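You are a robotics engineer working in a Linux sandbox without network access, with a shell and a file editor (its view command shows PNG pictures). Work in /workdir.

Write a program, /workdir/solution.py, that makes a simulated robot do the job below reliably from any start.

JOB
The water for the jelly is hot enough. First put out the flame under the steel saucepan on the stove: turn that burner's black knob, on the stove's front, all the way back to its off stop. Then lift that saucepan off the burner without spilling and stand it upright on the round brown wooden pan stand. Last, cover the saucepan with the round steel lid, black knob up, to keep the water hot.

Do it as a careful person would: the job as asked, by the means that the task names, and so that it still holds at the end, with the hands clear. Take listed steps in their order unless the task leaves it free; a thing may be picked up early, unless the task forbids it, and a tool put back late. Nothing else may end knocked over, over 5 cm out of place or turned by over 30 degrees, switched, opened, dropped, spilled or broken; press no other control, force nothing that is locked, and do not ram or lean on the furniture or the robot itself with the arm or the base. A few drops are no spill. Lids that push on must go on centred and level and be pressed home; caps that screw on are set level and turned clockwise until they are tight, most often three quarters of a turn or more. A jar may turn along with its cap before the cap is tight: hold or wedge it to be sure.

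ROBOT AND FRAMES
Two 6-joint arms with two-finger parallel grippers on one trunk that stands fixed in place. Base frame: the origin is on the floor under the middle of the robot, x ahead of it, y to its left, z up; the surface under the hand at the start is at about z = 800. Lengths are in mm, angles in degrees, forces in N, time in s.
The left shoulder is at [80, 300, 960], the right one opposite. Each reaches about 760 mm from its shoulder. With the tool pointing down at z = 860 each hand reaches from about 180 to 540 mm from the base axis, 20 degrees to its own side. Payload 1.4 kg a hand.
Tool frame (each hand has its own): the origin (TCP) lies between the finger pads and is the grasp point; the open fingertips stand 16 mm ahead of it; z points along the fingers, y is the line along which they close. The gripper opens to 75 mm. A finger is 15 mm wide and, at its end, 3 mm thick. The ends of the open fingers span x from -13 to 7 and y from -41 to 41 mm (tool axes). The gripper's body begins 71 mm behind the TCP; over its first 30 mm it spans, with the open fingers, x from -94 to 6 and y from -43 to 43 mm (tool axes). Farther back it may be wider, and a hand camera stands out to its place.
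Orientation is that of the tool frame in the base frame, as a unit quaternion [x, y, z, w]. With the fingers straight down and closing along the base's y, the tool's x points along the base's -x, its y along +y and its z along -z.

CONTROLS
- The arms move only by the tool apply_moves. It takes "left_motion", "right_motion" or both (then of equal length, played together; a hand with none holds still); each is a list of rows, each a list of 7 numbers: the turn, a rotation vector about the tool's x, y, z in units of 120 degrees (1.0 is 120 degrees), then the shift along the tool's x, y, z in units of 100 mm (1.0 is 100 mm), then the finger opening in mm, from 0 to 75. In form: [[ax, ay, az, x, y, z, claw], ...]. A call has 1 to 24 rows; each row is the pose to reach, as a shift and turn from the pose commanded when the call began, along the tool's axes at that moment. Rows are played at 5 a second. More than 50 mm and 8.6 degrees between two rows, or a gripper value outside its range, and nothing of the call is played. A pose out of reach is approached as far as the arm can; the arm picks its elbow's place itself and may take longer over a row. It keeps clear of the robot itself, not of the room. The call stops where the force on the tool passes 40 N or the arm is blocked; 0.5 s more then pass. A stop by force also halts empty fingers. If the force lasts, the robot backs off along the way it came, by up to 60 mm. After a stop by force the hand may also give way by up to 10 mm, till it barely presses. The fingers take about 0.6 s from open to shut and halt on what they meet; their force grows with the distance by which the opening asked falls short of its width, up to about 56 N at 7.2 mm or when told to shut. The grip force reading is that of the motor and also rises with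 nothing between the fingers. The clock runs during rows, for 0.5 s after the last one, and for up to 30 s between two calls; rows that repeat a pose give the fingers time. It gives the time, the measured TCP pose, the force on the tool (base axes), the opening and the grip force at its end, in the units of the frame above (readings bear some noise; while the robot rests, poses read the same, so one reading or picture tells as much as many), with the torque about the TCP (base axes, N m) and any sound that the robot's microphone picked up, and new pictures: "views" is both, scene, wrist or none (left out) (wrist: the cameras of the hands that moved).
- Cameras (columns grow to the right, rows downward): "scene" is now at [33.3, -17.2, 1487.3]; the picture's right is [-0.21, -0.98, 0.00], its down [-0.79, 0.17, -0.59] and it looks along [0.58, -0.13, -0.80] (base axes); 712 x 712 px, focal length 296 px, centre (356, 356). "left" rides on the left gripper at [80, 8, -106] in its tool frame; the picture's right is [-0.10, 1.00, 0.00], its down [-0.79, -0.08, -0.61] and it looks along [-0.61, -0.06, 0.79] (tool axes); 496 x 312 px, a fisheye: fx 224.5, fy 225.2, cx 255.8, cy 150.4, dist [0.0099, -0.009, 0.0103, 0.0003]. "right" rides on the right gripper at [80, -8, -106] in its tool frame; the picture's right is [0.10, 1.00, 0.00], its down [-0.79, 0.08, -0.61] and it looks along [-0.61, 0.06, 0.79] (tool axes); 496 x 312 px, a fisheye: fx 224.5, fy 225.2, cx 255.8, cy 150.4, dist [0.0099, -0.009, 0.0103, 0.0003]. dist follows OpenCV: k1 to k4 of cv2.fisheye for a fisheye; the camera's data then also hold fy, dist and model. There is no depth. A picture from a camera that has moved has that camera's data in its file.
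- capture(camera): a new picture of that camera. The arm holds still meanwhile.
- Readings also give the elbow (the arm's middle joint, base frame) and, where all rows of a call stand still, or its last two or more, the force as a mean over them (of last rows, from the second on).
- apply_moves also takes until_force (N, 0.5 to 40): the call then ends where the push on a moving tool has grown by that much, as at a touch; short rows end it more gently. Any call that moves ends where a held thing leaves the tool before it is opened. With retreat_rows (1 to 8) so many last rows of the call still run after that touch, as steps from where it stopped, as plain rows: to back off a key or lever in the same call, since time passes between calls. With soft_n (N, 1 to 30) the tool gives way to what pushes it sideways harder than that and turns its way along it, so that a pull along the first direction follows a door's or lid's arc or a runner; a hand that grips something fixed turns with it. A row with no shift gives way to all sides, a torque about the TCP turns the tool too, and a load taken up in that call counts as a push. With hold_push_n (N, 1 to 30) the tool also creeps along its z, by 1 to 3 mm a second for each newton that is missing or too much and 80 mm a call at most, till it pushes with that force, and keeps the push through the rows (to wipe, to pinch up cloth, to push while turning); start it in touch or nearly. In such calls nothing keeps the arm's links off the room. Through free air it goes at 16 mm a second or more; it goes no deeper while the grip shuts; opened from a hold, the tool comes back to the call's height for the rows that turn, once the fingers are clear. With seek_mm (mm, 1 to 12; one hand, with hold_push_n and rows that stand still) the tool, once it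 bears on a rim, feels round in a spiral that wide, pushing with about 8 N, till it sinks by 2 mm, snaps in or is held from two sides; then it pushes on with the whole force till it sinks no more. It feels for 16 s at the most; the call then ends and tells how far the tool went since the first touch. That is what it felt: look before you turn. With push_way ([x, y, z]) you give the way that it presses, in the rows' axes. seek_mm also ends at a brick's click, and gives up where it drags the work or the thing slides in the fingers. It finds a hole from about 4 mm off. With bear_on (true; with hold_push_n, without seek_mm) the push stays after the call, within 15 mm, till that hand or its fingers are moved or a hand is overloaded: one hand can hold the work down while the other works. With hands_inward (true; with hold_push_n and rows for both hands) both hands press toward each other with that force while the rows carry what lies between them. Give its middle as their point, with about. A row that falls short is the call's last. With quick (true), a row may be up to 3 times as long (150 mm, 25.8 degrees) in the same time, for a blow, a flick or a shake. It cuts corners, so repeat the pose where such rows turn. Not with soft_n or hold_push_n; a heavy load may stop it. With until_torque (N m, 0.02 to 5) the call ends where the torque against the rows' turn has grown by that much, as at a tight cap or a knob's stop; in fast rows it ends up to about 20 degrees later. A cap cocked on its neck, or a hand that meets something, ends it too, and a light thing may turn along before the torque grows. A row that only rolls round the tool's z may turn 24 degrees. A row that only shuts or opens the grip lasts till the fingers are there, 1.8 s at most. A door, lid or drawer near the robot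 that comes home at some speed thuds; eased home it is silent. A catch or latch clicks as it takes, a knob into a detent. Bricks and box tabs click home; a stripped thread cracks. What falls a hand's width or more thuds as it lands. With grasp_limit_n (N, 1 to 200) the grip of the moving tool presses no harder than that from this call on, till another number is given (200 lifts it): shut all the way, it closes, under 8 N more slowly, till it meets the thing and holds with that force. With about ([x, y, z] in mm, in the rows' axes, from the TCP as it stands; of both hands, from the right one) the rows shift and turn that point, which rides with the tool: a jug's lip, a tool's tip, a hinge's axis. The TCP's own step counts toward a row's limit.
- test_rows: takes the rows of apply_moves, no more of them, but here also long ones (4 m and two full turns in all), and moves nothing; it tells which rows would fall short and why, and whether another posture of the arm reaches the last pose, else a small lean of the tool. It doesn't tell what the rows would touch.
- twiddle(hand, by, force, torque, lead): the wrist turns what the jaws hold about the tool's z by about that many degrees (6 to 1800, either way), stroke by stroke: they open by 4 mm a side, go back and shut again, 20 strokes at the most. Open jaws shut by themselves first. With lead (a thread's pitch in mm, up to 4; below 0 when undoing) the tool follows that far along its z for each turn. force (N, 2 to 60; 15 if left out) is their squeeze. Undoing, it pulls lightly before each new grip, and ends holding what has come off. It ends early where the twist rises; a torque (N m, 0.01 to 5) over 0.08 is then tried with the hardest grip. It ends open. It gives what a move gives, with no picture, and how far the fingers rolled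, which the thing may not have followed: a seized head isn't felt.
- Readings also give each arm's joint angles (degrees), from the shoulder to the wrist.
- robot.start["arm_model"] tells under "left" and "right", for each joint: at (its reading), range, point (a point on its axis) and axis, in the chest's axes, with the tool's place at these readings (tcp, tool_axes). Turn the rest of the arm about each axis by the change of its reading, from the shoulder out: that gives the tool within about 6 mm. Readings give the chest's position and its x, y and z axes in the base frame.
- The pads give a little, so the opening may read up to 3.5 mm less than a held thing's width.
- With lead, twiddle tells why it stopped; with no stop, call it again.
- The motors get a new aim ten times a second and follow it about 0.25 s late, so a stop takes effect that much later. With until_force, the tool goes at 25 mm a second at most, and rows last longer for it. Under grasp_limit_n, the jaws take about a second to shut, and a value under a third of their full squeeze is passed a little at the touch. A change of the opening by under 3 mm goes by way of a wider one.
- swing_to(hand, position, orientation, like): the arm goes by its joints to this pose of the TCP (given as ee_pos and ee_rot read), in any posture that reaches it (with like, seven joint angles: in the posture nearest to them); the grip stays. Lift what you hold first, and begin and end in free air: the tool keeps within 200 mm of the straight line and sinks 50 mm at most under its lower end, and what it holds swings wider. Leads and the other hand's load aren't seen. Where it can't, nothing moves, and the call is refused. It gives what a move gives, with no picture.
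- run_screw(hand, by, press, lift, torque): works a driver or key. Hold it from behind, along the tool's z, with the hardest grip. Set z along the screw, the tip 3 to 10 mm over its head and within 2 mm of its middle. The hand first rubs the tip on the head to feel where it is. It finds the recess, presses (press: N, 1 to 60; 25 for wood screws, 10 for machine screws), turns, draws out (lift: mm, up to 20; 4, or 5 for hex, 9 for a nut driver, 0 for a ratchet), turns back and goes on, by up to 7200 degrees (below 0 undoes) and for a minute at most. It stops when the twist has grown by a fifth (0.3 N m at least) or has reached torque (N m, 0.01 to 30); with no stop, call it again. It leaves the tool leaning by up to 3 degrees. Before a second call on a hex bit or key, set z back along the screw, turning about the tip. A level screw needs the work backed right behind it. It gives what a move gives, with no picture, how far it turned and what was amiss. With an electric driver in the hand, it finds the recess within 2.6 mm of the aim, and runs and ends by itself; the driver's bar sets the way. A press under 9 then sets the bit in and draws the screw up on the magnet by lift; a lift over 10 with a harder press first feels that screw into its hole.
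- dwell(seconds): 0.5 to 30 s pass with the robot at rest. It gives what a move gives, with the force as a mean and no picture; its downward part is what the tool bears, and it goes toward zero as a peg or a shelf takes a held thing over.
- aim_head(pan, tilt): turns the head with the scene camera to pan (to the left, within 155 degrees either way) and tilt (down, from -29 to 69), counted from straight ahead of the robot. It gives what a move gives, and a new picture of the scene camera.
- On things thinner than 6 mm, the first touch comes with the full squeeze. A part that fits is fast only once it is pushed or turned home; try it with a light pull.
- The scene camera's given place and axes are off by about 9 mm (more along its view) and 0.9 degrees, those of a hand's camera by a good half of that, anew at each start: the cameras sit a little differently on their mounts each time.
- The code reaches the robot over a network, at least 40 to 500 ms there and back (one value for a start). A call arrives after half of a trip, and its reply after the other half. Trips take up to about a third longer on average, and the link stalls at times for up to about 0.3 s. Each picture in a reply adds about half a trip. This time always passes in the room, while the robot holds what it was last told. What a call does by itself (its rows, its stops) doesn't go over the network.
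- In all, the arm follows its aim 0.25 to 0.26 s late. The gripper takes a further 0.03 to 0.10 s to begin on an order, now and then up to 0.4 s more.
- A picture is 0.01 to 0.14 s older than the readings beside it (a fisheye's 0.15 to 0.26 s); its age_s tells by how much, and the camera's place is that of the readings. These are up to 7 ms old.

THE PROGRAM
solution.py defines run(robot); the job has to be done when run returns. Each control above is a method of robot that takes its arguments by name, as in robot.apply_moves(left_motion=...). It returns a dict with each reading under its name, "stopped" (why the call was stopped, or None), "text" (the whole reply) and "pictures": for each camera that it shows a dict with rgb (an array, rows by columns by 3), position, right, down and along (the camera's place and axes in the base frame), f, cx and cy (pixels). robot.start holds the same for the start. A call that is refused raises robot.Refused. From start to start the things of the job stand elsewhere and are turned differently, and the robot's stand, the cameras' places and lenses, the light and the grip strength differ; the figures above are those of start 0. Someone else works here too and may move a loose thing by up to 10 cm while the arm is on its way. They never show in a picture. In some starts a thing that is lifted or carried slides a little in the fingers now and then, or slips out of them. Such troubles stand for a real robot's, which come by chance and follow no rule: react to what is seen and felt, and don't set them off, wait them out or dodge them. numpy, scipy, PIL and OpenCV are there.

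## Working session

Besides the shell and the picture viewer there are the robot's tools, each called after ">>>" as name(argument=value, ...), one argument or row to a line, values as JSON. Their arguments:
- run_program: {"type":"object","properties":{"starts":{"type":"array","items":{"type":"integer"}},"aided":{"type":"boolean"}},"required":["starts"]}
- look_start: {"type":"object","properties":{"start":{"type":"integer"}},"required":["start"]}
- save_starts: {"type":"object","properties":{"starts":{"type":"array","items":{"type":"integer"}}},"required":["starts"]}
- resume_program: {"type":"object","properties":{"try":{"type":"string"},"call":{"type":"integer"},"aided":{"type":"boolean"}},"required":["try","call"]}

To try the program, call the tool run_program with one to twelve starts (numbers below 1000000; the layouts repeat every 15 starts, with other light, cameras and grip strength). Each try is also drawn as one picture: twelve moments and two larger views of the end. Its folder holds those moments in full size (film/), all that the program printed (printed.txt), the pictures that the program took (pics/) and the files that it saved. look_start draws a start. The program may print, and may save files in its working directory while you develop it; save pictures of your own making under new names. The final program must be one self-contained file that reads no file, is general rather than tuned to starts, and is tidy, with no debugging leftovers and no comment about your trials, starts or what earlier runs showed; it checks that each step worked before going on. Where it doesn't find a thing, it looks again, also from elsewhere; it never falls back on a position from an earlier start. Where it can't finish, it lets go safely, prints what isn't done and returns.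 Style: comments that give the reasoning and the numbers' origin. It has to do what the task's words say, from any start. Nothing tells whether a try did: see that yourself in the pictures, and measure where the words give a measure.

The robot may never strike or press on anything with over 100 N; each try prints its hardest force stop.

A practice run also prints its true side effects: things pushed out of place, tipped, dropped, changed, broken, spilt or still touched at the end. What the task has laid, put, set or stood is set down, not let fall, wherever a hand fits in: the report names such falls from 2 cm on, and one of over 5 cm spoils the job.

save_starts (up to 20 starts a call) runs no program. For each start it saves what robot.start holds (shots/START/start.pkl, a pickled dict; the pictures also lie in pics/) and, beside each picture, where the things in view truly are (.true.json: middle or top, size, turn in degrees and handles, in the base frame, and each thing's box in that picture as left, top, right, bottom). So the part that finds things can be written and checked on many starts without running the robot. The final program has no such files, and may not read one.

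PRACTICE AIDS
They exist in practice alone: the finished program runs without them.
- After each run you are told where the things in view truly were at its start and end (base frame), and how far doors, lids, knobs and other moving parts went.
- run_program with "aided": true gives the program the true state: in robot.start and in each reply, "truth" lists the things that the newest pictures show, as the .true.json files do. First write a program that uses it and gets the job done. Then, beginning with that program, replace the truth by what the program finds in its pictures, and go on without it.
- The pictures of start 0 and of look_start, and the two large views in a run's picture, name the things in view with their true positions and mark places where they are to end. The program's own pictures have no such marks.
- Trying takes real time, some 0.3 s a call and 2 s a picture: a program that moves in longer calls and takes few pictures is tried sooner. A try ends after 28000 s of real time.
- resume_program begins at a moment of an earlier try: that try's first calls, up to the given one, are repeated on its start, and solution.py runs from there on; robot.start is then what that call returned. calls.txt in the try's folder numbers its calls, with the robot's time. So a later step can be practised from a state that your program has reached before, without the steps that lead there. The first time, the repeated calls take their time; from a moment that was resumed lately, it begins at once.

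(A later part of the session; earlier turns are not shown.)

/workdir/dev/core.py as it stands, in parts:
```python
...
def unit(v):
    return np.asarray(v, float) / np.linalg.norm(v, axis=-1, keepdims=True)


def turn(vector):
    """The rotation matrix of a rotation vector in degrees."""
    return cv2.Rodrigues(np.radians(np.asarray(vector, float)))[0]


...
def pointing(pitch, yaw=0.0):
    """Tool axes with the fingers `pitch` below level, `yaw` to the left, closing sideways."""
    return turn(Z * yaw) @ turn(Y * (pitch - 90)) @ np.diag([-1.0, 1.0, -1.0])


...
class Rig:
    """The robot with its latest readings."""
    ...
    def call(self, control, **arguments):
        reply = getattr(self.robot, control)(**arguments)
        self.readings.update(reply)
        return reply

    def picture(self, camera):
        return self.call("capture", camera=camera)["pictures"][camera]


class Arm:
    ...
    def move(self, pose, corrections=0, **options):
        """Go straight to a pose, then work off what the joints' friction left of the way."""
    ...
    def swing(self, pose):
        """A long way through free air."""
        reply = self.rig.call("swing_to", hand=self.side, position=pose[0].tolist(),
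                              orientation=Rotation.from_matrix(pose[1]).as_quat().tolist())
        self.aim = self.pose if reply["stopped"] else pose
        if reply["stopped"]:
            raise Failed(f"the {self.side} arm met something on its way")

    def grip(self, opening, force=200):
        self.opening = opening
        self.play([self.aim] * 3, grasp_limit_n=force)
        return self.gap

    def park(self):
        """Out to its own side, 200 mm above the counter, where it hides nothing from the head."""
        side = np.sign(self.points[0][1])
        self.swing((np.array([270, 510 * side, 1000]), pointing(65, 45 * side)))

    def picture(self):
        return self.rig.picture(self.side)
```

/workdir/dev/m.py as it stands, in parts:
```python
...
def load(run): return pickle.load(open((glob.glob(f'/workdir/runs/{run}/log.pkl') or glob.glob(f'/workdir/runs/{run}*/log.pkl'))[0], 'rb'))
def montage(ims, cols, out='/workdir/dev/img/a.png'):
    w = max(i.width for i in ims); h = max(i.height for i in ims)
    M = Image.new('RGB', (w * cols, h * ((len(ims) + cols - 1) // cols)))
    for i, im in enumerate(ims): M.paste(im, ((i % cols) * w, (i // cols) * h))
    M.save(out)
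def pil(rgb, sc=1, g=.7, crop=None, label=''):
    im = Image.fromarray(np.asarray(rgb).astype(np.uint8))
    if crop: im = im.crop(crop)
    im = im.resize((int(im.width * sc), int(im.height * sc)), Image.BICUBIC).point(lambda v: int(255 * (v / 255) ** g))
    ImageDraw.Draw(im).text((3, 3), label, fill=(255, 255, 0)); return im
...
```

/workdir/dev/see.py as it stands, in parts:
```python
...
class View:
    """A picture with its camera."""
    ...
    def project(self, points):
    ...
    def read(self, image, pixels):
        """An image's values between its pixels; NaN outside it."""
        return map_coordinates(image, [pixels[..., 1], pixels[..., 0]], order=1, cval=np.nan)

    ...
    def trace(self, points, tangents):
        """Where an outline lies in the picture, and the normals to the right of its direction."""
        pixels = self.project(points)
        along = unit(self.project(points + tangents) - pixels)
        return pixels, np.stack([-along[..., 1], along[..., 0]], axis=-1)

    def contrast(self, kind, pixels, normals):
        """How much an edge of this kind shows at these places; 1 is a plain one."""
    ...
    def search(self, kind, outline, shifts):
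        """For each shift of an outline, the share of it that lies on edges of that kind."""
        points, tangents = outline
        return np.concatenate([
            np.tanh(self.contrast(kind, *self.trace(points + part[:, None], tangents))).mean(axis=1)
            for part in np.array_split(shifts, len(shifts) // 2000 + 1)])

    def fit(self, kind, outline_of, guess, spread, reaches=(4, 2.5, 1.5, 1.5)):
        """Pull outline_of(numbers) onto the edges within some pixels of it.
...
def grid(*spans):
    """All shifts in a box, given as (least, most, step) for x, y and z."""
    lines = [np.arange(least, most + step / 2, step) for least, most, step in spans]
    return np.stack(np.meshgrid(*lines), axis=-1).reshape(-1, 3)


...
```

View /workdir/dev/img/a.png

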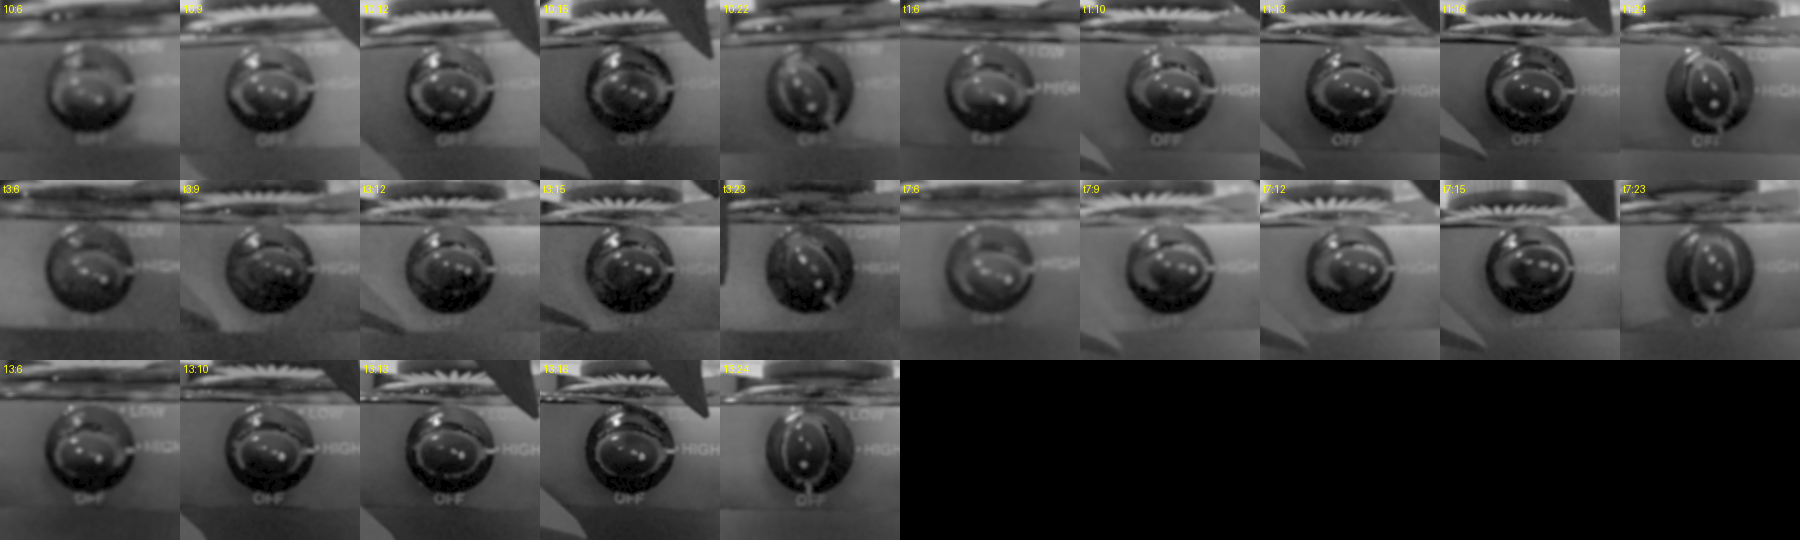

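```bash
cd /workdir/dev; cat > a3.py <<'E'


def fingers(arm):
    side = np.sign(arm.points[0][1])
    arm.swing((np.array([400, 330 * side, 1100]), pointing(15, -10 * side)))
    arm.picture(); arm.grip(30); arm.picture(); arm.grip(75)

def pan(rig):
    arm = rig.right
    hd = np.array(TRUTH['steel saucepan']['handles'][0])
    R = pointing(13, -2.7) @ turn(Z * 90)
    if R[1, 0] < 0: R = R @ turn(Z * 180)
    p = hd - 10 * R[:, 2] + 8 * R[:, 0]
    arm.swing((p - 150 * R[:, 2], R)); arm.picture()
    arm.move((p - 100 * R[:, 2], R)); arm.picture()
    arm.move((p - 50 * R[:, 2], R)); arm.picture()
    arm.move((p, R), 1); arm.picture()

def run(robot):
    rig = Rig(robot)
    for arm in (rig.left, rig.right):
        fingers(arm); arm.park()
    rig.call('aim_head', pan=0, tilt=48)
    pan(rig)
E
cat core.py a3.py rec.py > ../solution.py
```

```text
(no output)
```

>>> run_program(
  starts=[2,4,5,9,11],
  aided=true,
)

```text
start 2: the program ran to its end; ended at 22 s after 22 calls; force stops 0; side effects: none; picture: runs/013_start2/film.png
truly, at the start (base frame, mm): left burner knob middle [629.0, -147.0, 856.0], turned to 90.0 degrees (shut 0.0, open 140.0); steel saucepan middle [747.0, -144.0, 970.0], turned 175.0 degrees; wooden pan stand middle [405.0, 237.0, 807.0], turned 59.0 degrees; saucepan lid middle [400.0, -111.0, 816.0], turned 131.0 degrees; blue measuring spoon middle [494.0, -285.0, 808.0], turned 7.0 degrees; banana slice middle [646.0, 368.0, 818.0], turned -41.0 degrees; banana slice middle [642.0, 413.0, 818.0], turned -84.0 degrees; banana slice middle [643.0, 411.0, 809.0], turned -76.0 degrees; spoilt banana slice middle [684.0, 340.0, 809.0], turned 96.0 degrees; banana slice middle [652.0, 447.0, 818.0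], turned 30.0 degrees; banana slice middle [677.0, 393.0, 816.0], turned -34.0 degrees; banana slice middle [673.0, 395.0, 808.0], turned -27.0 degrees; right burner knob middle [629.0, -502.0, 856.0], turned to 0.0 degrees (shut 0.0, open 140.0); mango cube middle [704.0, 363.0, 825.0], turned -153.0 degrees; mango cube middle [704.0, 361.0, 812.0], turned -151.0 degrees; mango cube middle [708.0, 390.0, 826.0], turned 87.0 degrees
truly, at the end (base frame, mm): left burner knob middle [629.0, -147.0, 856.0], turned to 90.0 degrees (shut 0.0, open 140.0); steel saucepan middle [747.0, -144.0, 970.0], turned 175.0 degrees; wooden pan stand middle [405.0, 237.0, 807.0], turned 59.0 degrees; saucepan lid middle [400.0, -111.0, 816.0], turned 131.0 degrees; pan support middle [808.0, -146.0, 901.0], turned -90.0 degrees; burner head middle [808.0, -146.0, 884.0], turned -90.0 degrees; drip tray middle [808.0, -146.0, 884.0], turned -90.0 degrees; gas stove middle [805.0, -338.0, 845.0], turned -90.0 degrees; blue measuring spoon middle [494.0, -285.0, 808.0], turned 7.0 degrees; round cake mould middle [695.0, 165.0, 829.0], turned -90.0 degrees; steel cup of sugar middle [875.0, 105.0, 821.0], turned -90.0 degrees; right burner knob middle [629.0, -502.0, 856.0], turned to 0.0 degrees (shut 0.0, open 140.0); pan support middle [807.0, -501.0, 901.0], turned -90.0 degrees; burner head middle [807.0, -501.0, 884.0], turned -90.0 degrees; drip tray middle [807.0, -501.0, 884.0], turned -90.0 degrees; banana slice middle [642.0, 413.0, 818.0], turned -84.0 degrees
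truly, parts that move: left burner knob turns from 0 (shut) to 140 (open) degrees: 90 at the start, 90 to 90 on the way, 90 at the end; right burner knob turns from 0 (shut) to 140 (open) degrees: 0 at the start, 0 to 0 on the way, 0 at the end

start 4: the program ran to its end; ended at 24 s after 22 calls; force stops 0; side effects: none; picture: runs/013_start4/film.png
truly, at the start (base frame, mm): left burner knob middle [579.0, 3.0, 856.0], turned to 90.0 degrees (shut 0.0, open 140.0); steel saucepan middle [697.0, 6.0, 970.0], turned 175.0 degrees; wooden pan stand middle [406.0, -8.0, 807.0], turned -64.0 degrees; saucepan lid middle [400.0, -284.0, 816.0], turned -90.0 degrees; blue measuring spoon middle [444.0, -417.0, 808.0], turned 7.0 degrees; right burner knob middle [579.0, -352.0, 856.0], turned to 0.0 degrees (shut 0.0, open 140.0); round cake mould middle [645.0, 315.0, 829.0], turned -90.0 degrees; banana slice middle [596.0, 518.0, 818.0], turned -41.0 degrees; banana slice middle [596.0, 519.0, 809.0], turned -35.0 degrees; spoilt banana slice middle [634.0, 490.0, 809.0], turned 96.0 degrees; banana slice middle [592.0, 563.0, 818.0], turned -84.0 degrees; banana slice middle [593.0, 561.0, 809.0], turned -76.0 degrees; mango cube middle [654.0, 513.0, 825.0], turned -153.0 degrees; banana slice middle [627.0, 543.0, 816.0], turned -34.0 degrees; mango cube middle [654.0, 511.0, 812.0], turned -151.0 degrees; mango cube middle [658.0, 540.0, 826.0], turned 87.0 degrees
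truly, at the end (base frame, mm): left burner knob middle [579.0, 3.0, 856.0], turned to 90.0 degrees (shut 0.0, open 140.0); steel saucepan middle [697.0, 6.0, 970.0], turned 175.0 degrees; wooden pan stand middle [406.0, -8.0, 807.0], turned -64.0 degrees; saucepan lid middle [400.0, -284.0, 816.0], turned -90.0 degrees; pan support middle [758.0, 4.0, 901.0], turned -90.0 degrees; burner head middle [758.0, 4.0, 884.0], turned -90.0 degrees; drip tray middle [758.0, 4.0, 884.0], turned -90.0 degrees; gas stove middle [755.0, -188.0, 845.0], turned -90.0 degrees; round cake mould middle [645.0, 315.0, 829.0], turned -90.0 degrees; banana slice middle [596.0, 518.0, 818.0], turned -41.0 degrees; banana slice middle [592.0, 563.0, 818.0], turned -84.0 degrees; steel cup of sugar middle [825.0, 255.0, 821.0], turned -90.0 degrees; banana slice middle [596.0, 519.0, 809.0], turned -35.0 degrees; banana slice middle [593.0, 561.0, 809.0], turned -76.0 degrees; banana slice middle [602.0, 597.0, 818.0], turned 30.0 degrees; right burner knob middle [579.0, -352.0, 856.0], turned to 0.0 degrees (shut 0.0, open 140.0)
truly, parts that move: left burner knob turns from 0 (shut) to 140 (open) degrees: 90 at the start, 90 to 90 on the way, 90 at the end; right burner knob turns from 0 (shut) to 140 (open) degrees: 0 at the start, 0 to 0 on the way, 0 at the end

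start 5: the program ran to its end; ended at 20 s after 22 calls; force stops 0; side effects: none; picture: runs/013_start5/film.png
truly, at the start (base frame, mm): left burner knob middle [529.0, 53.0, 856.0], turned to 90.0 degrees (shut 0.0, open 140.0); steel saucepan middle [647.0, 56.0, 970.0], turned 175.0 degrees; wooden pan stand middle [424.0, 79.0, 807.0], turned -102.0 degrees; saucepan lid middle [346.0, -119.0, 816.0], turned 100.0 degrees; blue measuring spoon middle [394.0, -315.0, 808.0], turned 7.0 degrees; right burner knob middle [529.0, -302.0, 856.0], turned to 0.0 degrees (shut 0.0, open 140.0); round cake mould middle [595.0, 365.0, 829.0], turned -90.0 degrees; drip tray middle [707.0, -301.0, 884.0], turned -90.0 degrees; burner head middle [707.0, -301.0, 884.0], turned -90.0 degrees; pan support middle [707.0, -301.0, 901.0], turned -90.0 degrees; banana slice middle [546.0, 568.0, 818.0], turned -41.0 degrees; spoilt banana slice middle [584.0, 540.0, 809.0], turned 96.0 degrees; banana slice middle [546.0, 569.0, 809.0], turned -35.0 degrees; mango cube middle [604.0, 563.0, 825.0], turned -153.0 degrees; mango cube middle [604.0, 561.0, 812.0], turned -151.0 degrees; mango cube middle [632.0, 541.0, 827.0], turned -113.0 degrees
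truly, at the end (base frame, mm): left burner knob middle [529.0, 53.0, 856.0], turned to 90.0 degrees (shut 0.0, open 140.0); steel saucepan middle [647.0, 56.0, 970.0], turned 175.0 degrees; wooden pan stand middle [424.0, 79.0, 807.0], turned -102.0 degrees; saucepan lid middle [346.0, -119.0, 816.0], turned 100.0 degrees; pan support middle [708.0, 54.0, 901.0], turned -90.0 degrees; burner head middle [708.0, 54.0, 884.0], turned -90.0 degrees; drip tray middle [708.0, 54.0, 884.0], turned -90.0 degrees; gas stove middle [705.0, -138.0, 845.0], turned -90.0 degrees; banana slice middle [546.0, 568.0, 818.0], turned -41.0 degrees; banana slice middle [542.0, 613.0, 818.0], turned -84.0 degrees; banana slice middle [543.0, 611.0, 809.0], turned -76.0 degrees; round cake mould middle [595.0, 365.0, 829.0], turned -90.0 degrees; banana slice middle [552.0, 647.0, 818.0], turned 30.0 degrees; banana slice middle [577.0, 593.0, 816.0], turned -34.0 degrees; spoilt banana slice middle [584.0, 540.0, 809.0], turned 96.0 degrees; steel cup of sugar middle [775.0, 305.0, 821.0], turned -90.0 degrees
truly, parts that move: left burner knob turns from 0 (shut) to 140 (open) degrees: 90 at the start, 90 to 90 on the way, 90 at the end; right burner knob turns from 0 (shut) to 140 (open) degrees: 0 at the start, 0 to 0 on the way, 0 at the end

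start 9: the program ran to its end; ended at 20 s after 22 calls; force stops 0; side effects: none; picture: runs/013_start9/film.png
truly, at the start (base frame, mm): left burner knob middle [579.0, 3.0, 856.0], turned to 90.0 degrees (shut 0.0, open 140.0); steel saucepan middle [697.0, 6.0, 970.0], turned 175.0 degrees; wooden pan stand middle [456.0, 198.0, 807.0], turned -5.0 degrees; saucepan lid middle [405.0, 12.0, 816.0], turned 168.0 degrees; blue measuring spoon middle [401.0, -232.0, 808.0], turned 7.0 degrees; right burner knob middle [579.0, -352.0, 856.0], turned to 0.0 degrees (shut 0.0, open 140.0); round cake mould middle [645.0, 315.0, 829.0], turned -90.0 degrees; banana slice middle [596.0, 518.0, 818.0], turned -41.0 degrees; banana slice middle [596.0, 519.0, 809.0], turned -35.0 degrees; spoilt banana slice middle [634.0, 490.0, 809.0], turned 96.0 degrees; banana slice middle [592.0, 563.0, 818.0], turned -84.0 degrees; banana slice middle [593.0, 561.0, 809.0], turned -76.0 degrees; banana slice middle [627.0, 543.0, 816.0], turned -34.0 degrees; mango cube middle [658.0, 540.0, 826.0], turned 87.0 degrees; drip tray middle [757.0, -351.0, 884.0], turned -90.0 degrees; burner head middle [757.0, -351.0, 884.0], turned -90.0 degrees
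truly, at the end (base frame, mm): left burner knob middle [579.0, 3.0, 856.0], turned to 90.0 degrees (shut 0.0, open 140.0); steel saucepan middle [697.0, 6.0, 970.0], turned 175.0 degrees; wooden pan stand middle [456.0, 198.0, 807.0], turned -5.0 degrees; saucepan lid middle [405.0, 12.0, 816.0], turned 168.0 degrees; pan support middle [758.0, 4.0, 901.0], turned -90.0 degrees; burner head middle [758.0, 4.0, 884.0], turned -90.0 degrees; drip tray middle [758.0, 4.0, 884.0], turned -90.0 degrees; gas stove middle [755.0, -188.0, 845.0], turned -90.0 degrees; round cake mould middle [645.0, 315.0, 829.0], turned -90.0 degrees; steel cup of sugar middle [825.0, 255.0, 821.0], turned -90.0 degrees; banana slice middle [596.0, 518.0, 818.0], turned -41.0 degrees; banana slice middle [592.0, 563.0, 818.0], turned -84.0 degrees; blue measuring spoon middle [401.0, -232.0, 808.0], turned 7.0 degrees; banana slice middle [596.0, 519.0, 809.0], turned -35.0 degrees; banana slice middle [593.0, 561.0, 809.0], turned -76.0 degrees; banana slice middle [602.0, 597.0, 818.0], turned 30.0 degrees
truly, parts that move: left burner knob turns from 0 (shut) to 140 (open) degrees: 90 at the start, 90 to 90 on the way, 90 at the end; right burner knob turns from 0 (shut) to 140 (open) degrees: 0 at the start, 0 to 0 on the way, 0 at the end

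start 11: the program ran to its end; ended at 30 s after 22 calls; force stops 0; side effects: none; picture: runs/013_start11/film.png
truly, at the start (base frame, mm): left burner knob middle [579.0, 53.0, 856.0], turned to 90.0 degrees (shut 0.0, open 140.0); steel saucepan middle [697.0, 56.0, 970.0], turned 175.0 degrees; wooden pan stand middle [392.0, 219.0, 807.0], turned -15.0 degrees; saucepan lid middle [374.0, -78.0, 816.0], turned 82.0 degrees; blue measuring spoon middle [444.0, -255.0, 808.0], turned 7.0 degrees; right burner knob middle [579.0, -302.0, 856.0], turned to 0.0 degrees (shut 0.0, open 140.0); round cake mould middle [645.0, 365.0, 829.0], turned -90.0 degrees; banana slice middle [596.0, 568.0, 818.0], turned -41.0 degrees; banana slice middle [596.0, 569.0, 809.0], turned -35.0 degrees; spoilt banana slice middle [634.0, 540.0, 809.0], turned 96.0 degrees; tea towel middle [448.0, -638.0, 803.0], its own corners [[281.0, -524.0, 801.0], [283.0, -529.0, 803.0], [290.0, -528.0, 804.0], [294.0, -528.0, 806.0]], 26% lying open; drip tray middle [757.0, -301.0, 884.0], turned -90.0 degrees; burner head middle [757.0, -301.0, 884.0], turned -90.0 degrees; pan support middle [757.0, -301.0, 901.0], turned -90.0 degrees; mango cube middle [654.0, 563.0, 825.0], turned -153.0 degrees; mango cube middle [654.0, 561.0, 812.0], turned -151.0 degrees
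truly, at the end (base frame, mm): left burner knob middle [579.0, 53.0, 856.0], turned to 90.0 degrees (shut 0.0, open 140.0); steel saucepan middle [697.0, 56.0, 970.0], turned 175.0 degrees; wooden pan stand middle [392.0, 219.0, 807.0], turned -15.0 degrees; saucepan lid middle [374.0, -78.0, 816.0], turned 82.0 degrees; pan support middle [758.0, 54.0, 901.0], turned -90.0 degrees; burner head middle [758.0, 54.0, 884.0], turned -90.0 degrees; drip tray middle [758.0, 54.0, 884.0], turned -90.0 degrees; gas stove middle [755.0, -138.0, 845.0], turned -90.0 degrees; round cake mould middle [645.0, 365.0, 829.0], turned -90.0 degrees; steel cup of sugar middle [825.0, 305.0, 821.0], turned -90.0 degrees; banana slice middle [596.0, 568.0, 818.0], turned -41.0 degrees; banana slice middle [592.0, 613.0, 818.0], turned -84.0 degrees; right burner knob middle [579.0, -302.0, 856.0], turned to 0.0 degrees (shut 0.0, open 140.0); banana slice middle [602.0, 647.0, 818.0], turned 30.0 degrees; pan support middle [757.0, -301.0, 901.0], turned -90.0 degrees; banana slice middle [627.0, 593.0, 816.0], turned -34.0 degrees
truly, parts that move: left burner knob turns from 0 (shut) to 140 (open) degrees: 90 at the start, 90 to 90 on the way, 90 at the end; right burner knob turns from 0 (shut) to 140 (open) degrees: 0 at the start, 0 to 0 on the way, 0 at the end
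```

```bash
cd /workdir/dev; rm img/a.png; cat > t11.py <<'E'
exec(open('core.py').read()); exec(open('see.py').read())
from m import *
ims=[]
for r in ('013_start2','013_start4','013_start5'):
  L=load(r)
  for i in (2,8):
    n=L[i]['kw']['camera']; p=L[i]['rep']['pictures'][n]; v=View(p)
    rr=[e['rep'] for e in L[:i+1] if n+'_ee_pos' in e['rep']][-1]
    R=Rotation.from_quat(rr[n+'_ee_rot']).as_matrix(); g=rr[n+'_finger_gap']/2
    im=pil(p['rgb'],2,.7,(125,100,385,250),f'{r}:{i} {n} {2*g}'); d=ImageDraw.Draw(im)
    for s in (1,-1):
        for pts,c in (([[7,g+3,16],[7,g,16],[-13,g,16],[-13,g+3,16]],'red'),([[7,g+3,16],[7,g+13,-14]],'yellow'),([[-13,g,16],[-40,g,-14]],'cyan')):
            u=(v.project(rr[n+'_ee_pos']+(np.array(pts)*[1,s,1])@R.T)+.5-[125,100])*2; d.line([tuple(x) for x in u],fill=c)
    ims.append(im)
montage(ims,3)
E
python3 t11.py
```

```text
(no output)
```

View /workdir/dev/img/a.png

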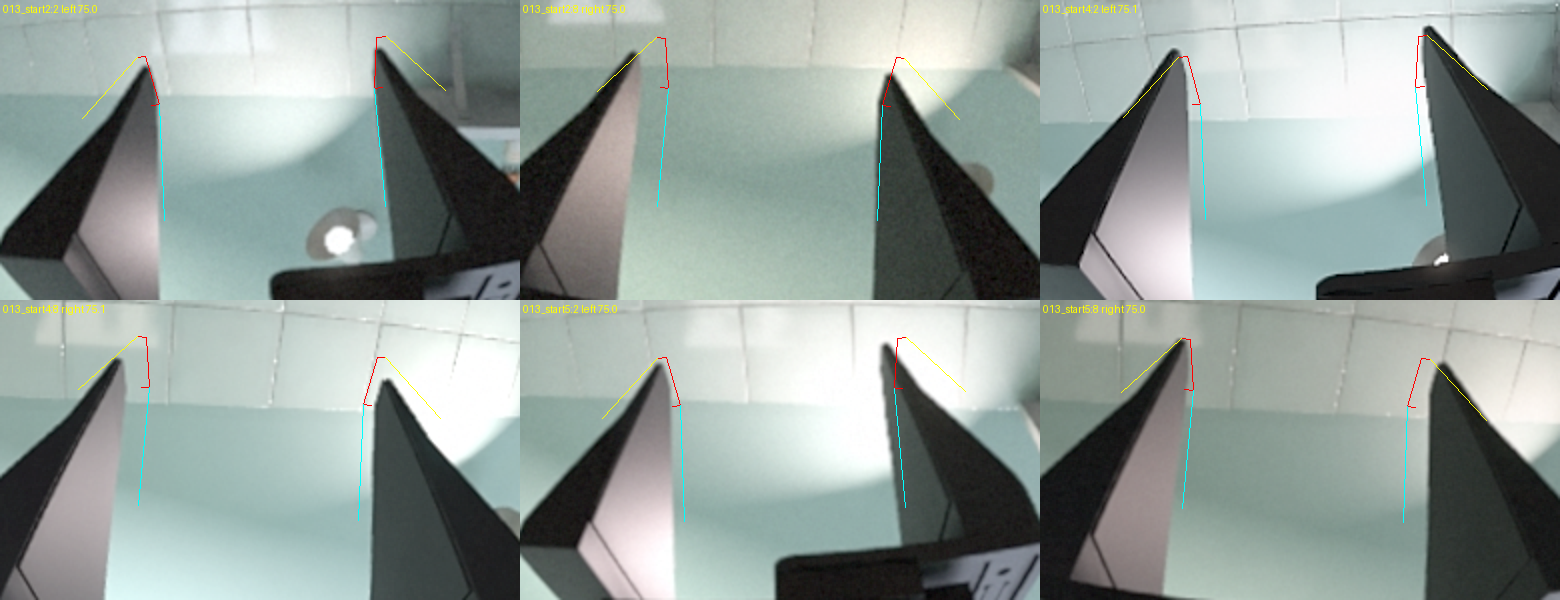

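```bash
cd /workdir/dev; cat >> see.py <<'E'


def lines(corners, count=12):
    """Points and tangents of straight edges, each given by its two ends."""
    first, last = np.moveaxis(np.asarray(corners, float), 1, 0)[:, :, None]
    points = first + (last - first) * np.linspace(0, 1, count)[:, None]
    return points.reshape(-1, 3), np.repeat(unit(last - first)[:, 0], count, axis=0)
E
cat > t12.py <<'E'
exec(open('core.py').read()); exec(open('see.py').read())
from m import *
np.set_printoptions(precision=1, suppress=True, linewidth=200)
def fingers(g,m):
    y0,y1,x0,x1=m
    e=np.array([[[6,g+y0,10],[6,g+y1,-15]],[[x1,g,-15],[x0,g,10]]])
    return lines(np.r_[e,e[:,::-1]*[1,-1,1]])
data=[]
for s in (2,4,5,9,11):
  L=load(f'013_start{s}')
  for i in (2,4,8,10):
    n=L[i]['kw']['camera']; p=L[i]['rep']['pictures'][n]
    rr=[e['rep'] for e in L[:i+1] if n+'_ee_pos' in e['rep']][-1]
    data.append((s,n,View(p),np.array(rr[n+'_ee_pos']),Rotation.from_quat(rr[n+'_ee_rot']).as_matrix(),rr[n+'_finger_gap']/2))
m=np.array([5,11,-16,-38.])
def ol(d,sh,m):
    P,T=fingers(d[5],m); return d[3]+(P+sh)@d[4].T,T@d[4].T
for sign in (1,-1):
    d=data[0]; P,T=ol(d,0,m); print(sign,d[2].search('dark',(P,T*sign),grid(*[(-14,14,1.5)]*3)).max())
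for it in range(6):
    S=[];M=[]
    for d in data:
        v=d[2]; sh=grid(*[(-14,14,1.5)]*3); P,T=ol(d,0,m)
        c=sh[np.argmax(v.search('bright',(P,-T),sh@d[4].T))] if it<2 else S0[len(S)]
        f=lambda n:(lambda P,T:(P,-T))(*ol(d,n[:3],n[3:]))
        n,sup=v.fit('bright',f,[*c,*m],[30,30,30,.001,.001,.001,.001],(5,3,2,1.5)); S.append(n[:3])
        n2,_=v.fit('bright',f,n,[30,30,30,3,3,3,3],(3,2,1.5)); M.append(n2[3:])
        if it==5: print(d[0],d[1],d[5],n[:3],v.axes@(d[4]@n[:3]),round(sup,2),n2[3:])
    S0=np.array(S); m=np.median(M,0); print('m',m,'mean',S0.mean(0))
E
python3 t12.py
```

```text
1 0.52816504
-1 0.8552453
m [  7.1   8.8 -16.4 -37.5] mean [-8.8 -0.6 -4.2]
m [  7.3   8.6 -16.6 -37.4] mean [-9.7 -1.   0.9]
m [  7.3   8.5 -16.6 -37.3] mean [-9.5 -1.   2.1]
m [  7.1   8.6 -16.6 -37.2] mean [-9.7 -1.   1.6]
m [  7.1   8.4 -16.8 -37. ] mean [-9.9 -0.9 -0. ]
2 left 37.5 [-14.3  -1.9 -14.2] [-0.5 20.1 -2.4] 0.65 [  8.9  10.5 -16.9 -36.6]
2 left 15.2 [ 12.9  11.2 -34.6] [  9.9  10.2 -35.9] 0.39 [  7.1   8.6 -16.6 -37.3]
2 right 37.5 [-11.5  -5.8   7.3] [-6.9  4.1 12.5] 0.51 [  7.2   8.4 -16.7 -37.1]
2 right 15.3 [-18.5 -11.   30.6] [-12.7  -5.   34.8] 0.45 [ 10.1   6.6 -16.6 -37.3]
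4 left 37.55 [-14.4  -8.7   1. ] [-7.3 11.4 10. ] 0.46 [  7.4   7.9 -18.1 -35.8]
4 left 14.85 [-10.5  -1.1 -30.9] [ -0.1  27.2 -17.9] 0.68 [  5.1   6.6 -18.1 -36.1]
4 right 37.55 [ -5.8  -2.2 -31.6] [ -2.8  23.8 -21.6] 0.47 [  6.8   8.4 -15.9 -37.9]
4 right 15.1 [-11.9  -2.9 -38.3] [ -4.   32.6 -23.1] 0.26 [  6.8   8.2 -16.6 -37.1]
5 left 37.5 [-15.5  -5.7  -7.9] [-4.2 17.5  3.6] 0.71 [  5.8   7.5 -17.5 -36.6]
5 left 15.3 [ -5.7 -11.8   7. ] [-11.2   1.1   9.7] 0.37 [  7.5   6.9 -16.8 -37.1]
5 right 37.5 [ -4.1   2.9 -12.3] [ 2.5 10.9 -7.1] 0.43 [  6.9   8.4 -16.9 -36.9]
5 right 15.3 [-18.9   5.1   5.1] [ 3.2 12.2 15.9] 0.46 [  6.9   8.4 -16.8 -37. ]
9 left 37.5 [  4.3  12.4 -24.6] [ 11.9  10.7 -22.9] 0.47 [  7.1   8.4 -15.8 -38. ]
9 left 15.0 [ 8.2 12.3  2.7] [11.5 -9.  -3.5] 0.23 [  7.4   8.1 -17.  -36.8]
9 right 37.5 [-12.5   3.8  29.9] [ 2.6 -8.2 31.5] 0.47 [  6.5   8.6 -15.8 -38.1]
9 right 15.25 [ -8.9   1.2 -15.7] [ 0.4 16.7 -6.9] 0.44 [  6.6   8.1 -17.5 -36.4]
11 left 37.5 [-15.9   0.8 -17. ] [ 2.3 22.9 -3.8] 0.73 [  7.1   8.7 -17.9 -35.8]
11 left 15.1 [-50.6  -4.4 134.4] [  0.4 -42.1 137.4] 0.26 [  7.7   8.2 -15.8 -38.1]
11 right 37.5 [-15.6   1.4   8.6] [-0.1  7.1 16.4] 0.46 [  6.1   7.7 -17.7 -36.3]
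11 right 15.2 [ 12.3 -11.7 -29.7] [-10.5   7.5 -31.7] 0.26 [  6.9   8.6 -17.1 -36.8]
m [  7.    8.3 -16.8 -37. ] mean [-9.8 -0.8 -1.5]
```

```bash
cd /workdir/dev; sed -i "s/(P,-T)/(P,T)/g; s/^m=np.array.*/m=np.array([5,15,-16,-38.])/" t12.py; python3 t12.py | tail -24
```

```text
m [  4.1  13.7 -22.6 -35.5] mean [  1.2  -0.2 -18.4]
m [  3.9  13.4 -23.1 -35.7] mean [  1.6  -0.3 -18.6]
m [  3.7  13.  -23.5 -36. ] mean [  1.9  -0.2 -18.6]
2 left 37.5 [ -2.   -0.5 -12.4] [-0.3  9.2 -8.6] 0.81 [  4.6  14.1 -23.5 -34.1]
2 left 15.2 [  0.8   0.2 -17. ] [  0.1   9.8 -13.9] 0.8 [  3.3  13.  -26.2 -34.2]
2 right 37.5 [  3.   -5.9 -23.6] [ -5.6  11.6 -20.9] 0.9 [  3.8  12.5 -22.  -38.2]
2 right 15.3 [  6.3  -6.  -29.6] [ -5.4  12.7 -27.7] 0.88 [  3.4  12.3 -26.2 -35.4]
4 left 37.55 [  8.4   0.5 -18.2] [ -0.3   4.5 -19.6] 0.79 [  5.   14.5 -21.5 -36.2]
4 left 14.85 [ 11.8   1.2 -25.3] [  0.    6.1 -27.3] 0.81 [  4.4  13.8 -23.9 -31.3]
4 right 37.55 [-12.    7.   -2.5] [ 5.8 11.5  5.7] 0.47 [  5.1  11.1 -22.1 -37.6]
4 right 15.1 [  9.9  -3.3 -37.2] [ -2.4  14.8 -35.7] 0.85 [  3.6  13.4 -25.1 -33.8]
5 left 37.5 [-2.9 -3.6 -8. ] [-3.3  7.5 -4.3] 0.77 [  4.1  13.3 -22.9 -36.1]
5 left 15.3 [  0.3  -3.5 -13.9] [ -3.5   8.5 -10.9] 0.79 [  3.3  12.9 -26.1 -34.6]
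5 right 37.5 [  7.9   1.  -23.4] [  1.8   8.1 -23.3] 0.82 [  3.5  12.2 -21.7 -39.3]
5 right 15.3 [ 11.5   0.3 -30.4] [  1.4   9.5 -31. ] 0.77 [  0.7   9.8 -24.1 -38.8]
9 left 37.5 [ -5.8  -0.  -10.4] [ 0.6 11.  -4.7] 0.75 [  4.1  12.7 -22.9 -36.6]
9 left 15.0 [ -1.3   0.5 -18.9] [  0.6  12.6 -14.2] 0.75 [  3.6  13.2 -26.5 -33. ]
9 right 37.5 [  3.9   1.9 -20.3] [  2.2   9.6 -18.3] 0.73 [  3.3  11.9 -22.  -39.8]
9 right 15.25 [  6.8   1.9 -24.8] [  2.6  10.  -23.6] 0.73 [  1.4   9.1 -24.3 -37.9]
11 left 37.5 [ -3.8   2.1 -12.6] [ 2.5 10.5 -7.8] 0.75 [  3.9  12.9 -23.1 -36.4]
11 left 15.1 [  1.1   1.4 -21.1] [  1.3  12.  -17.4] 0.75 [  3.6  13.2 -25.4 -34.1]
11 right 37.5 [-1.7  0.4 -7.8] [ 0.2  6.1 -5.1] 0.81 [  3.4  11.8 -22.6 -38.1]
11 right 15.2 [  2.   -0.9 -15.8] [ -0.7   8.  -13.8] 0.81 [  1.7  10.1 -26.7 -37.2]
m [  3.6  12.8 -23.7 -36.3] mean [  2.2  -0.3 -18.7]
```

```bash
cd /workdir/dev; cat > t12.py <<'E'
exec(open('core.py').read()); exec(open('see.py').read())
from m import *
np.set_printoptions(precision=1, suppress=True, linewidth=200)
def fingers(g,m):
    y0,y1,x0,x1,xa,xb=m
    e=np.array([[[xa,g+y0,14],[xb,g+y1,-10]],[[x1,g,-10],[x0,g,14]]])
    return lines(np.r_[e,e[:,::-1]*[1,-1,1]])
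data=[]
for s in (2,4,5,9,11):
  L=load(f'013_start{s}')
  for i in (2,4,8,10):
    n=L[i]['kw']['camera']; p=L[i]['rep']['pictures'][n]
    rr=[e['rep'] for e in L[:i+1] if n+'_ee_pos' in e['rep']][-1]
    data.append((s,n,View(p),np.array(rr[n+'_ee_pos']),Rotation.from_quat(rr[n+'_ee_rot']).as_matrix(),rr[n+'_finger_gap']/2))
m=m0=np.array([3,10,-12,-35.,6,6])
def ol(d,sh,m):
    P,T=fingers(d[5],m); return d[3]+(P+sh)@d[4].T,T@d[4].T
def one(d,m):
    v=d[2]; sh=grid(*[(-14,14,1.5)]*3)
    c=sh[np.argmax(v.search('bright',ol(d,0,m),sh@d[4].T))]
    return v.fit('bright',lambda n:ol(d,n,m),c,30)
for it in range(4):
    S=[];E=[]
    for d in data:
        v=d[2]; n,sup=one(d,m); S.append(n)
        px,nm=v.trace(*ol(d,n,m)); st=np.linspace(-4,4,33); ac=px[:,None]+st[:,None]*nm[:,None]
        c=v.contrast('bright',ac,nm[:,None]); b=c.argmax(1); E.append((ac[np.arange(len(b)),b],nm))
    S=np.array(S)
    def res(x):
        T=x[6:].reshape(-1,3)
        return np.concatenate([((d[2].project(ol(d,T[k//2],x[:6])[0])-E[k][0])*E[k][1]).sum(1) for k,d in enumerate(data)]+[T.ravel()/10,T.mean(0)*3,(x[:6]-m0)/10])
    r=least_squares(res,np.r_[m,S[::2].ravel()],loss='soft_l1',f_scale=.5); m=r.x[:6]; print(m,np.median(abs(r.fun)))
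for d in data: n,sup=one(d,m); print(d[0],d[1],d[5],n,d[2].axes@(d[4]@n),round(sup,2))
E
python3 t12.py
```

```text
[ -0.3   5.8  -0.7 -18.4   7.2   6.6] 0.621089598170296
[  2.2   6.7   1.4 -23.6   5.7   6.4] 0.4726975870404272
[  2.1   6.4   0.2 -24.1   6.1   6.3] 0.40532106056521566
[  2.1   6.5  -0.8 -23.4   6.1   6.2] 0.3846542158690439
2 left 37.5 [-4.1 -0.4  6.3] [-0.  -0.6  7.5] 0.99
2 left 15.2 [-3.3 -0.2  3.8] [0.2 0.2 5.1] 1.0
2 right 37.5 [ 1.8 -6.1 -7.2] [-5.9  2.5 -7.1] 0.78
2 right 15.3 [ 1.9 -6.  -7.1] [-5.8  2.4 -7.1] 0.75
4 left 37.55 [ 7.2  0.2 -0.1] [-0.5 -5.6 -4.5] 0.94
4 left 14.85 [ 8.1  0.5 -2.9] [-0.3 -4.6 -7.3] 1.0
4 right 37.55 [  4.   -2.8 -12.9] [ -2.4   4.6 -12.8] 0.82
4 right 15.1 [  5.5  -3.2 -15.5] [ -2.7   5.  -15.8] 0.8
5 left 37.5 [-4.9 -3.9 10.8] [-3.4 -2.5 11.8] 0.98
5 left 15.3 [-4.7 -4.3  9.2] [-3.8 -1.6 10.4] 1.0
5 right 37.5 [ 6.6  1.4 -5.8] [ 2.  -1.6 -8.5] 0.87
5 right 15.3 [ 7.5  1.  -8.6] [  1.7  -0.6 -11.3] 0.84
9 left 37.5 [-7.3 -0.4  6.6] [0.3 1.7 9.7] 0.92
9 left 15.0 [-6.7 -0.2  4.9] [0.4 2.3 7.9] 0.95
9 right 37.5 [ 2.6  1.9 -2.9] [ 2.2 -0.1 -3.7] 0.94
9 right 15.25 [ 3.9  2.1 -5.6] [ 2.5  0.5 -6.7] 0.87
11 left 37.5 [-5.5  1.9  5.5] [2.4 0.9 7.6] 0.93
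11 left 15.1 [-4.7  1.   3.6] [1.5 1.4 5.7] 0.96
11 right 37.5 [-3.1  0.   9.9] [-0.3 -3.6  9.7] 0.94
11 right 15.2 [-2.4 -0.6  6.8] [-0.9 -2.3  6.8] 0.92
```

```bash
cd /workdir/dev; rm img/a.png; python3 m.py 4 2.2 .7 013_start2:15,17,19@170,0,350,250 013_start4:17,19@170,0,350,250 013_start5:15,17,19@170,0,350,250; cut -c1-60 ../runs/013_start2/dev.txt | sed -n 14,24p
```

```text
 13 t=14.5  aim_head
 14 t=16.4 pan>swing swing_to r0 p=[511.0, -127.5, 1047.0] g
 15 t=None pan capture right
 16 t=17.9 pan>move apply_moves r3 p=[556.3, -129.9, 1029.0]
 17 t=None pan capture right
 18 t=19.4 pan>move apply_moves r2 p=[603.9, -132.8, 1018.1]
 19 t=None pan capture right
 20 t=21.0 pan>move apply_moves r3 p=[653.8, -133.3, 1011.7]
 21 t=21.9 pan>move apply_moves r1 p=[657.2, -134.4, 1008.2]
 22 t=None pan capture right
```

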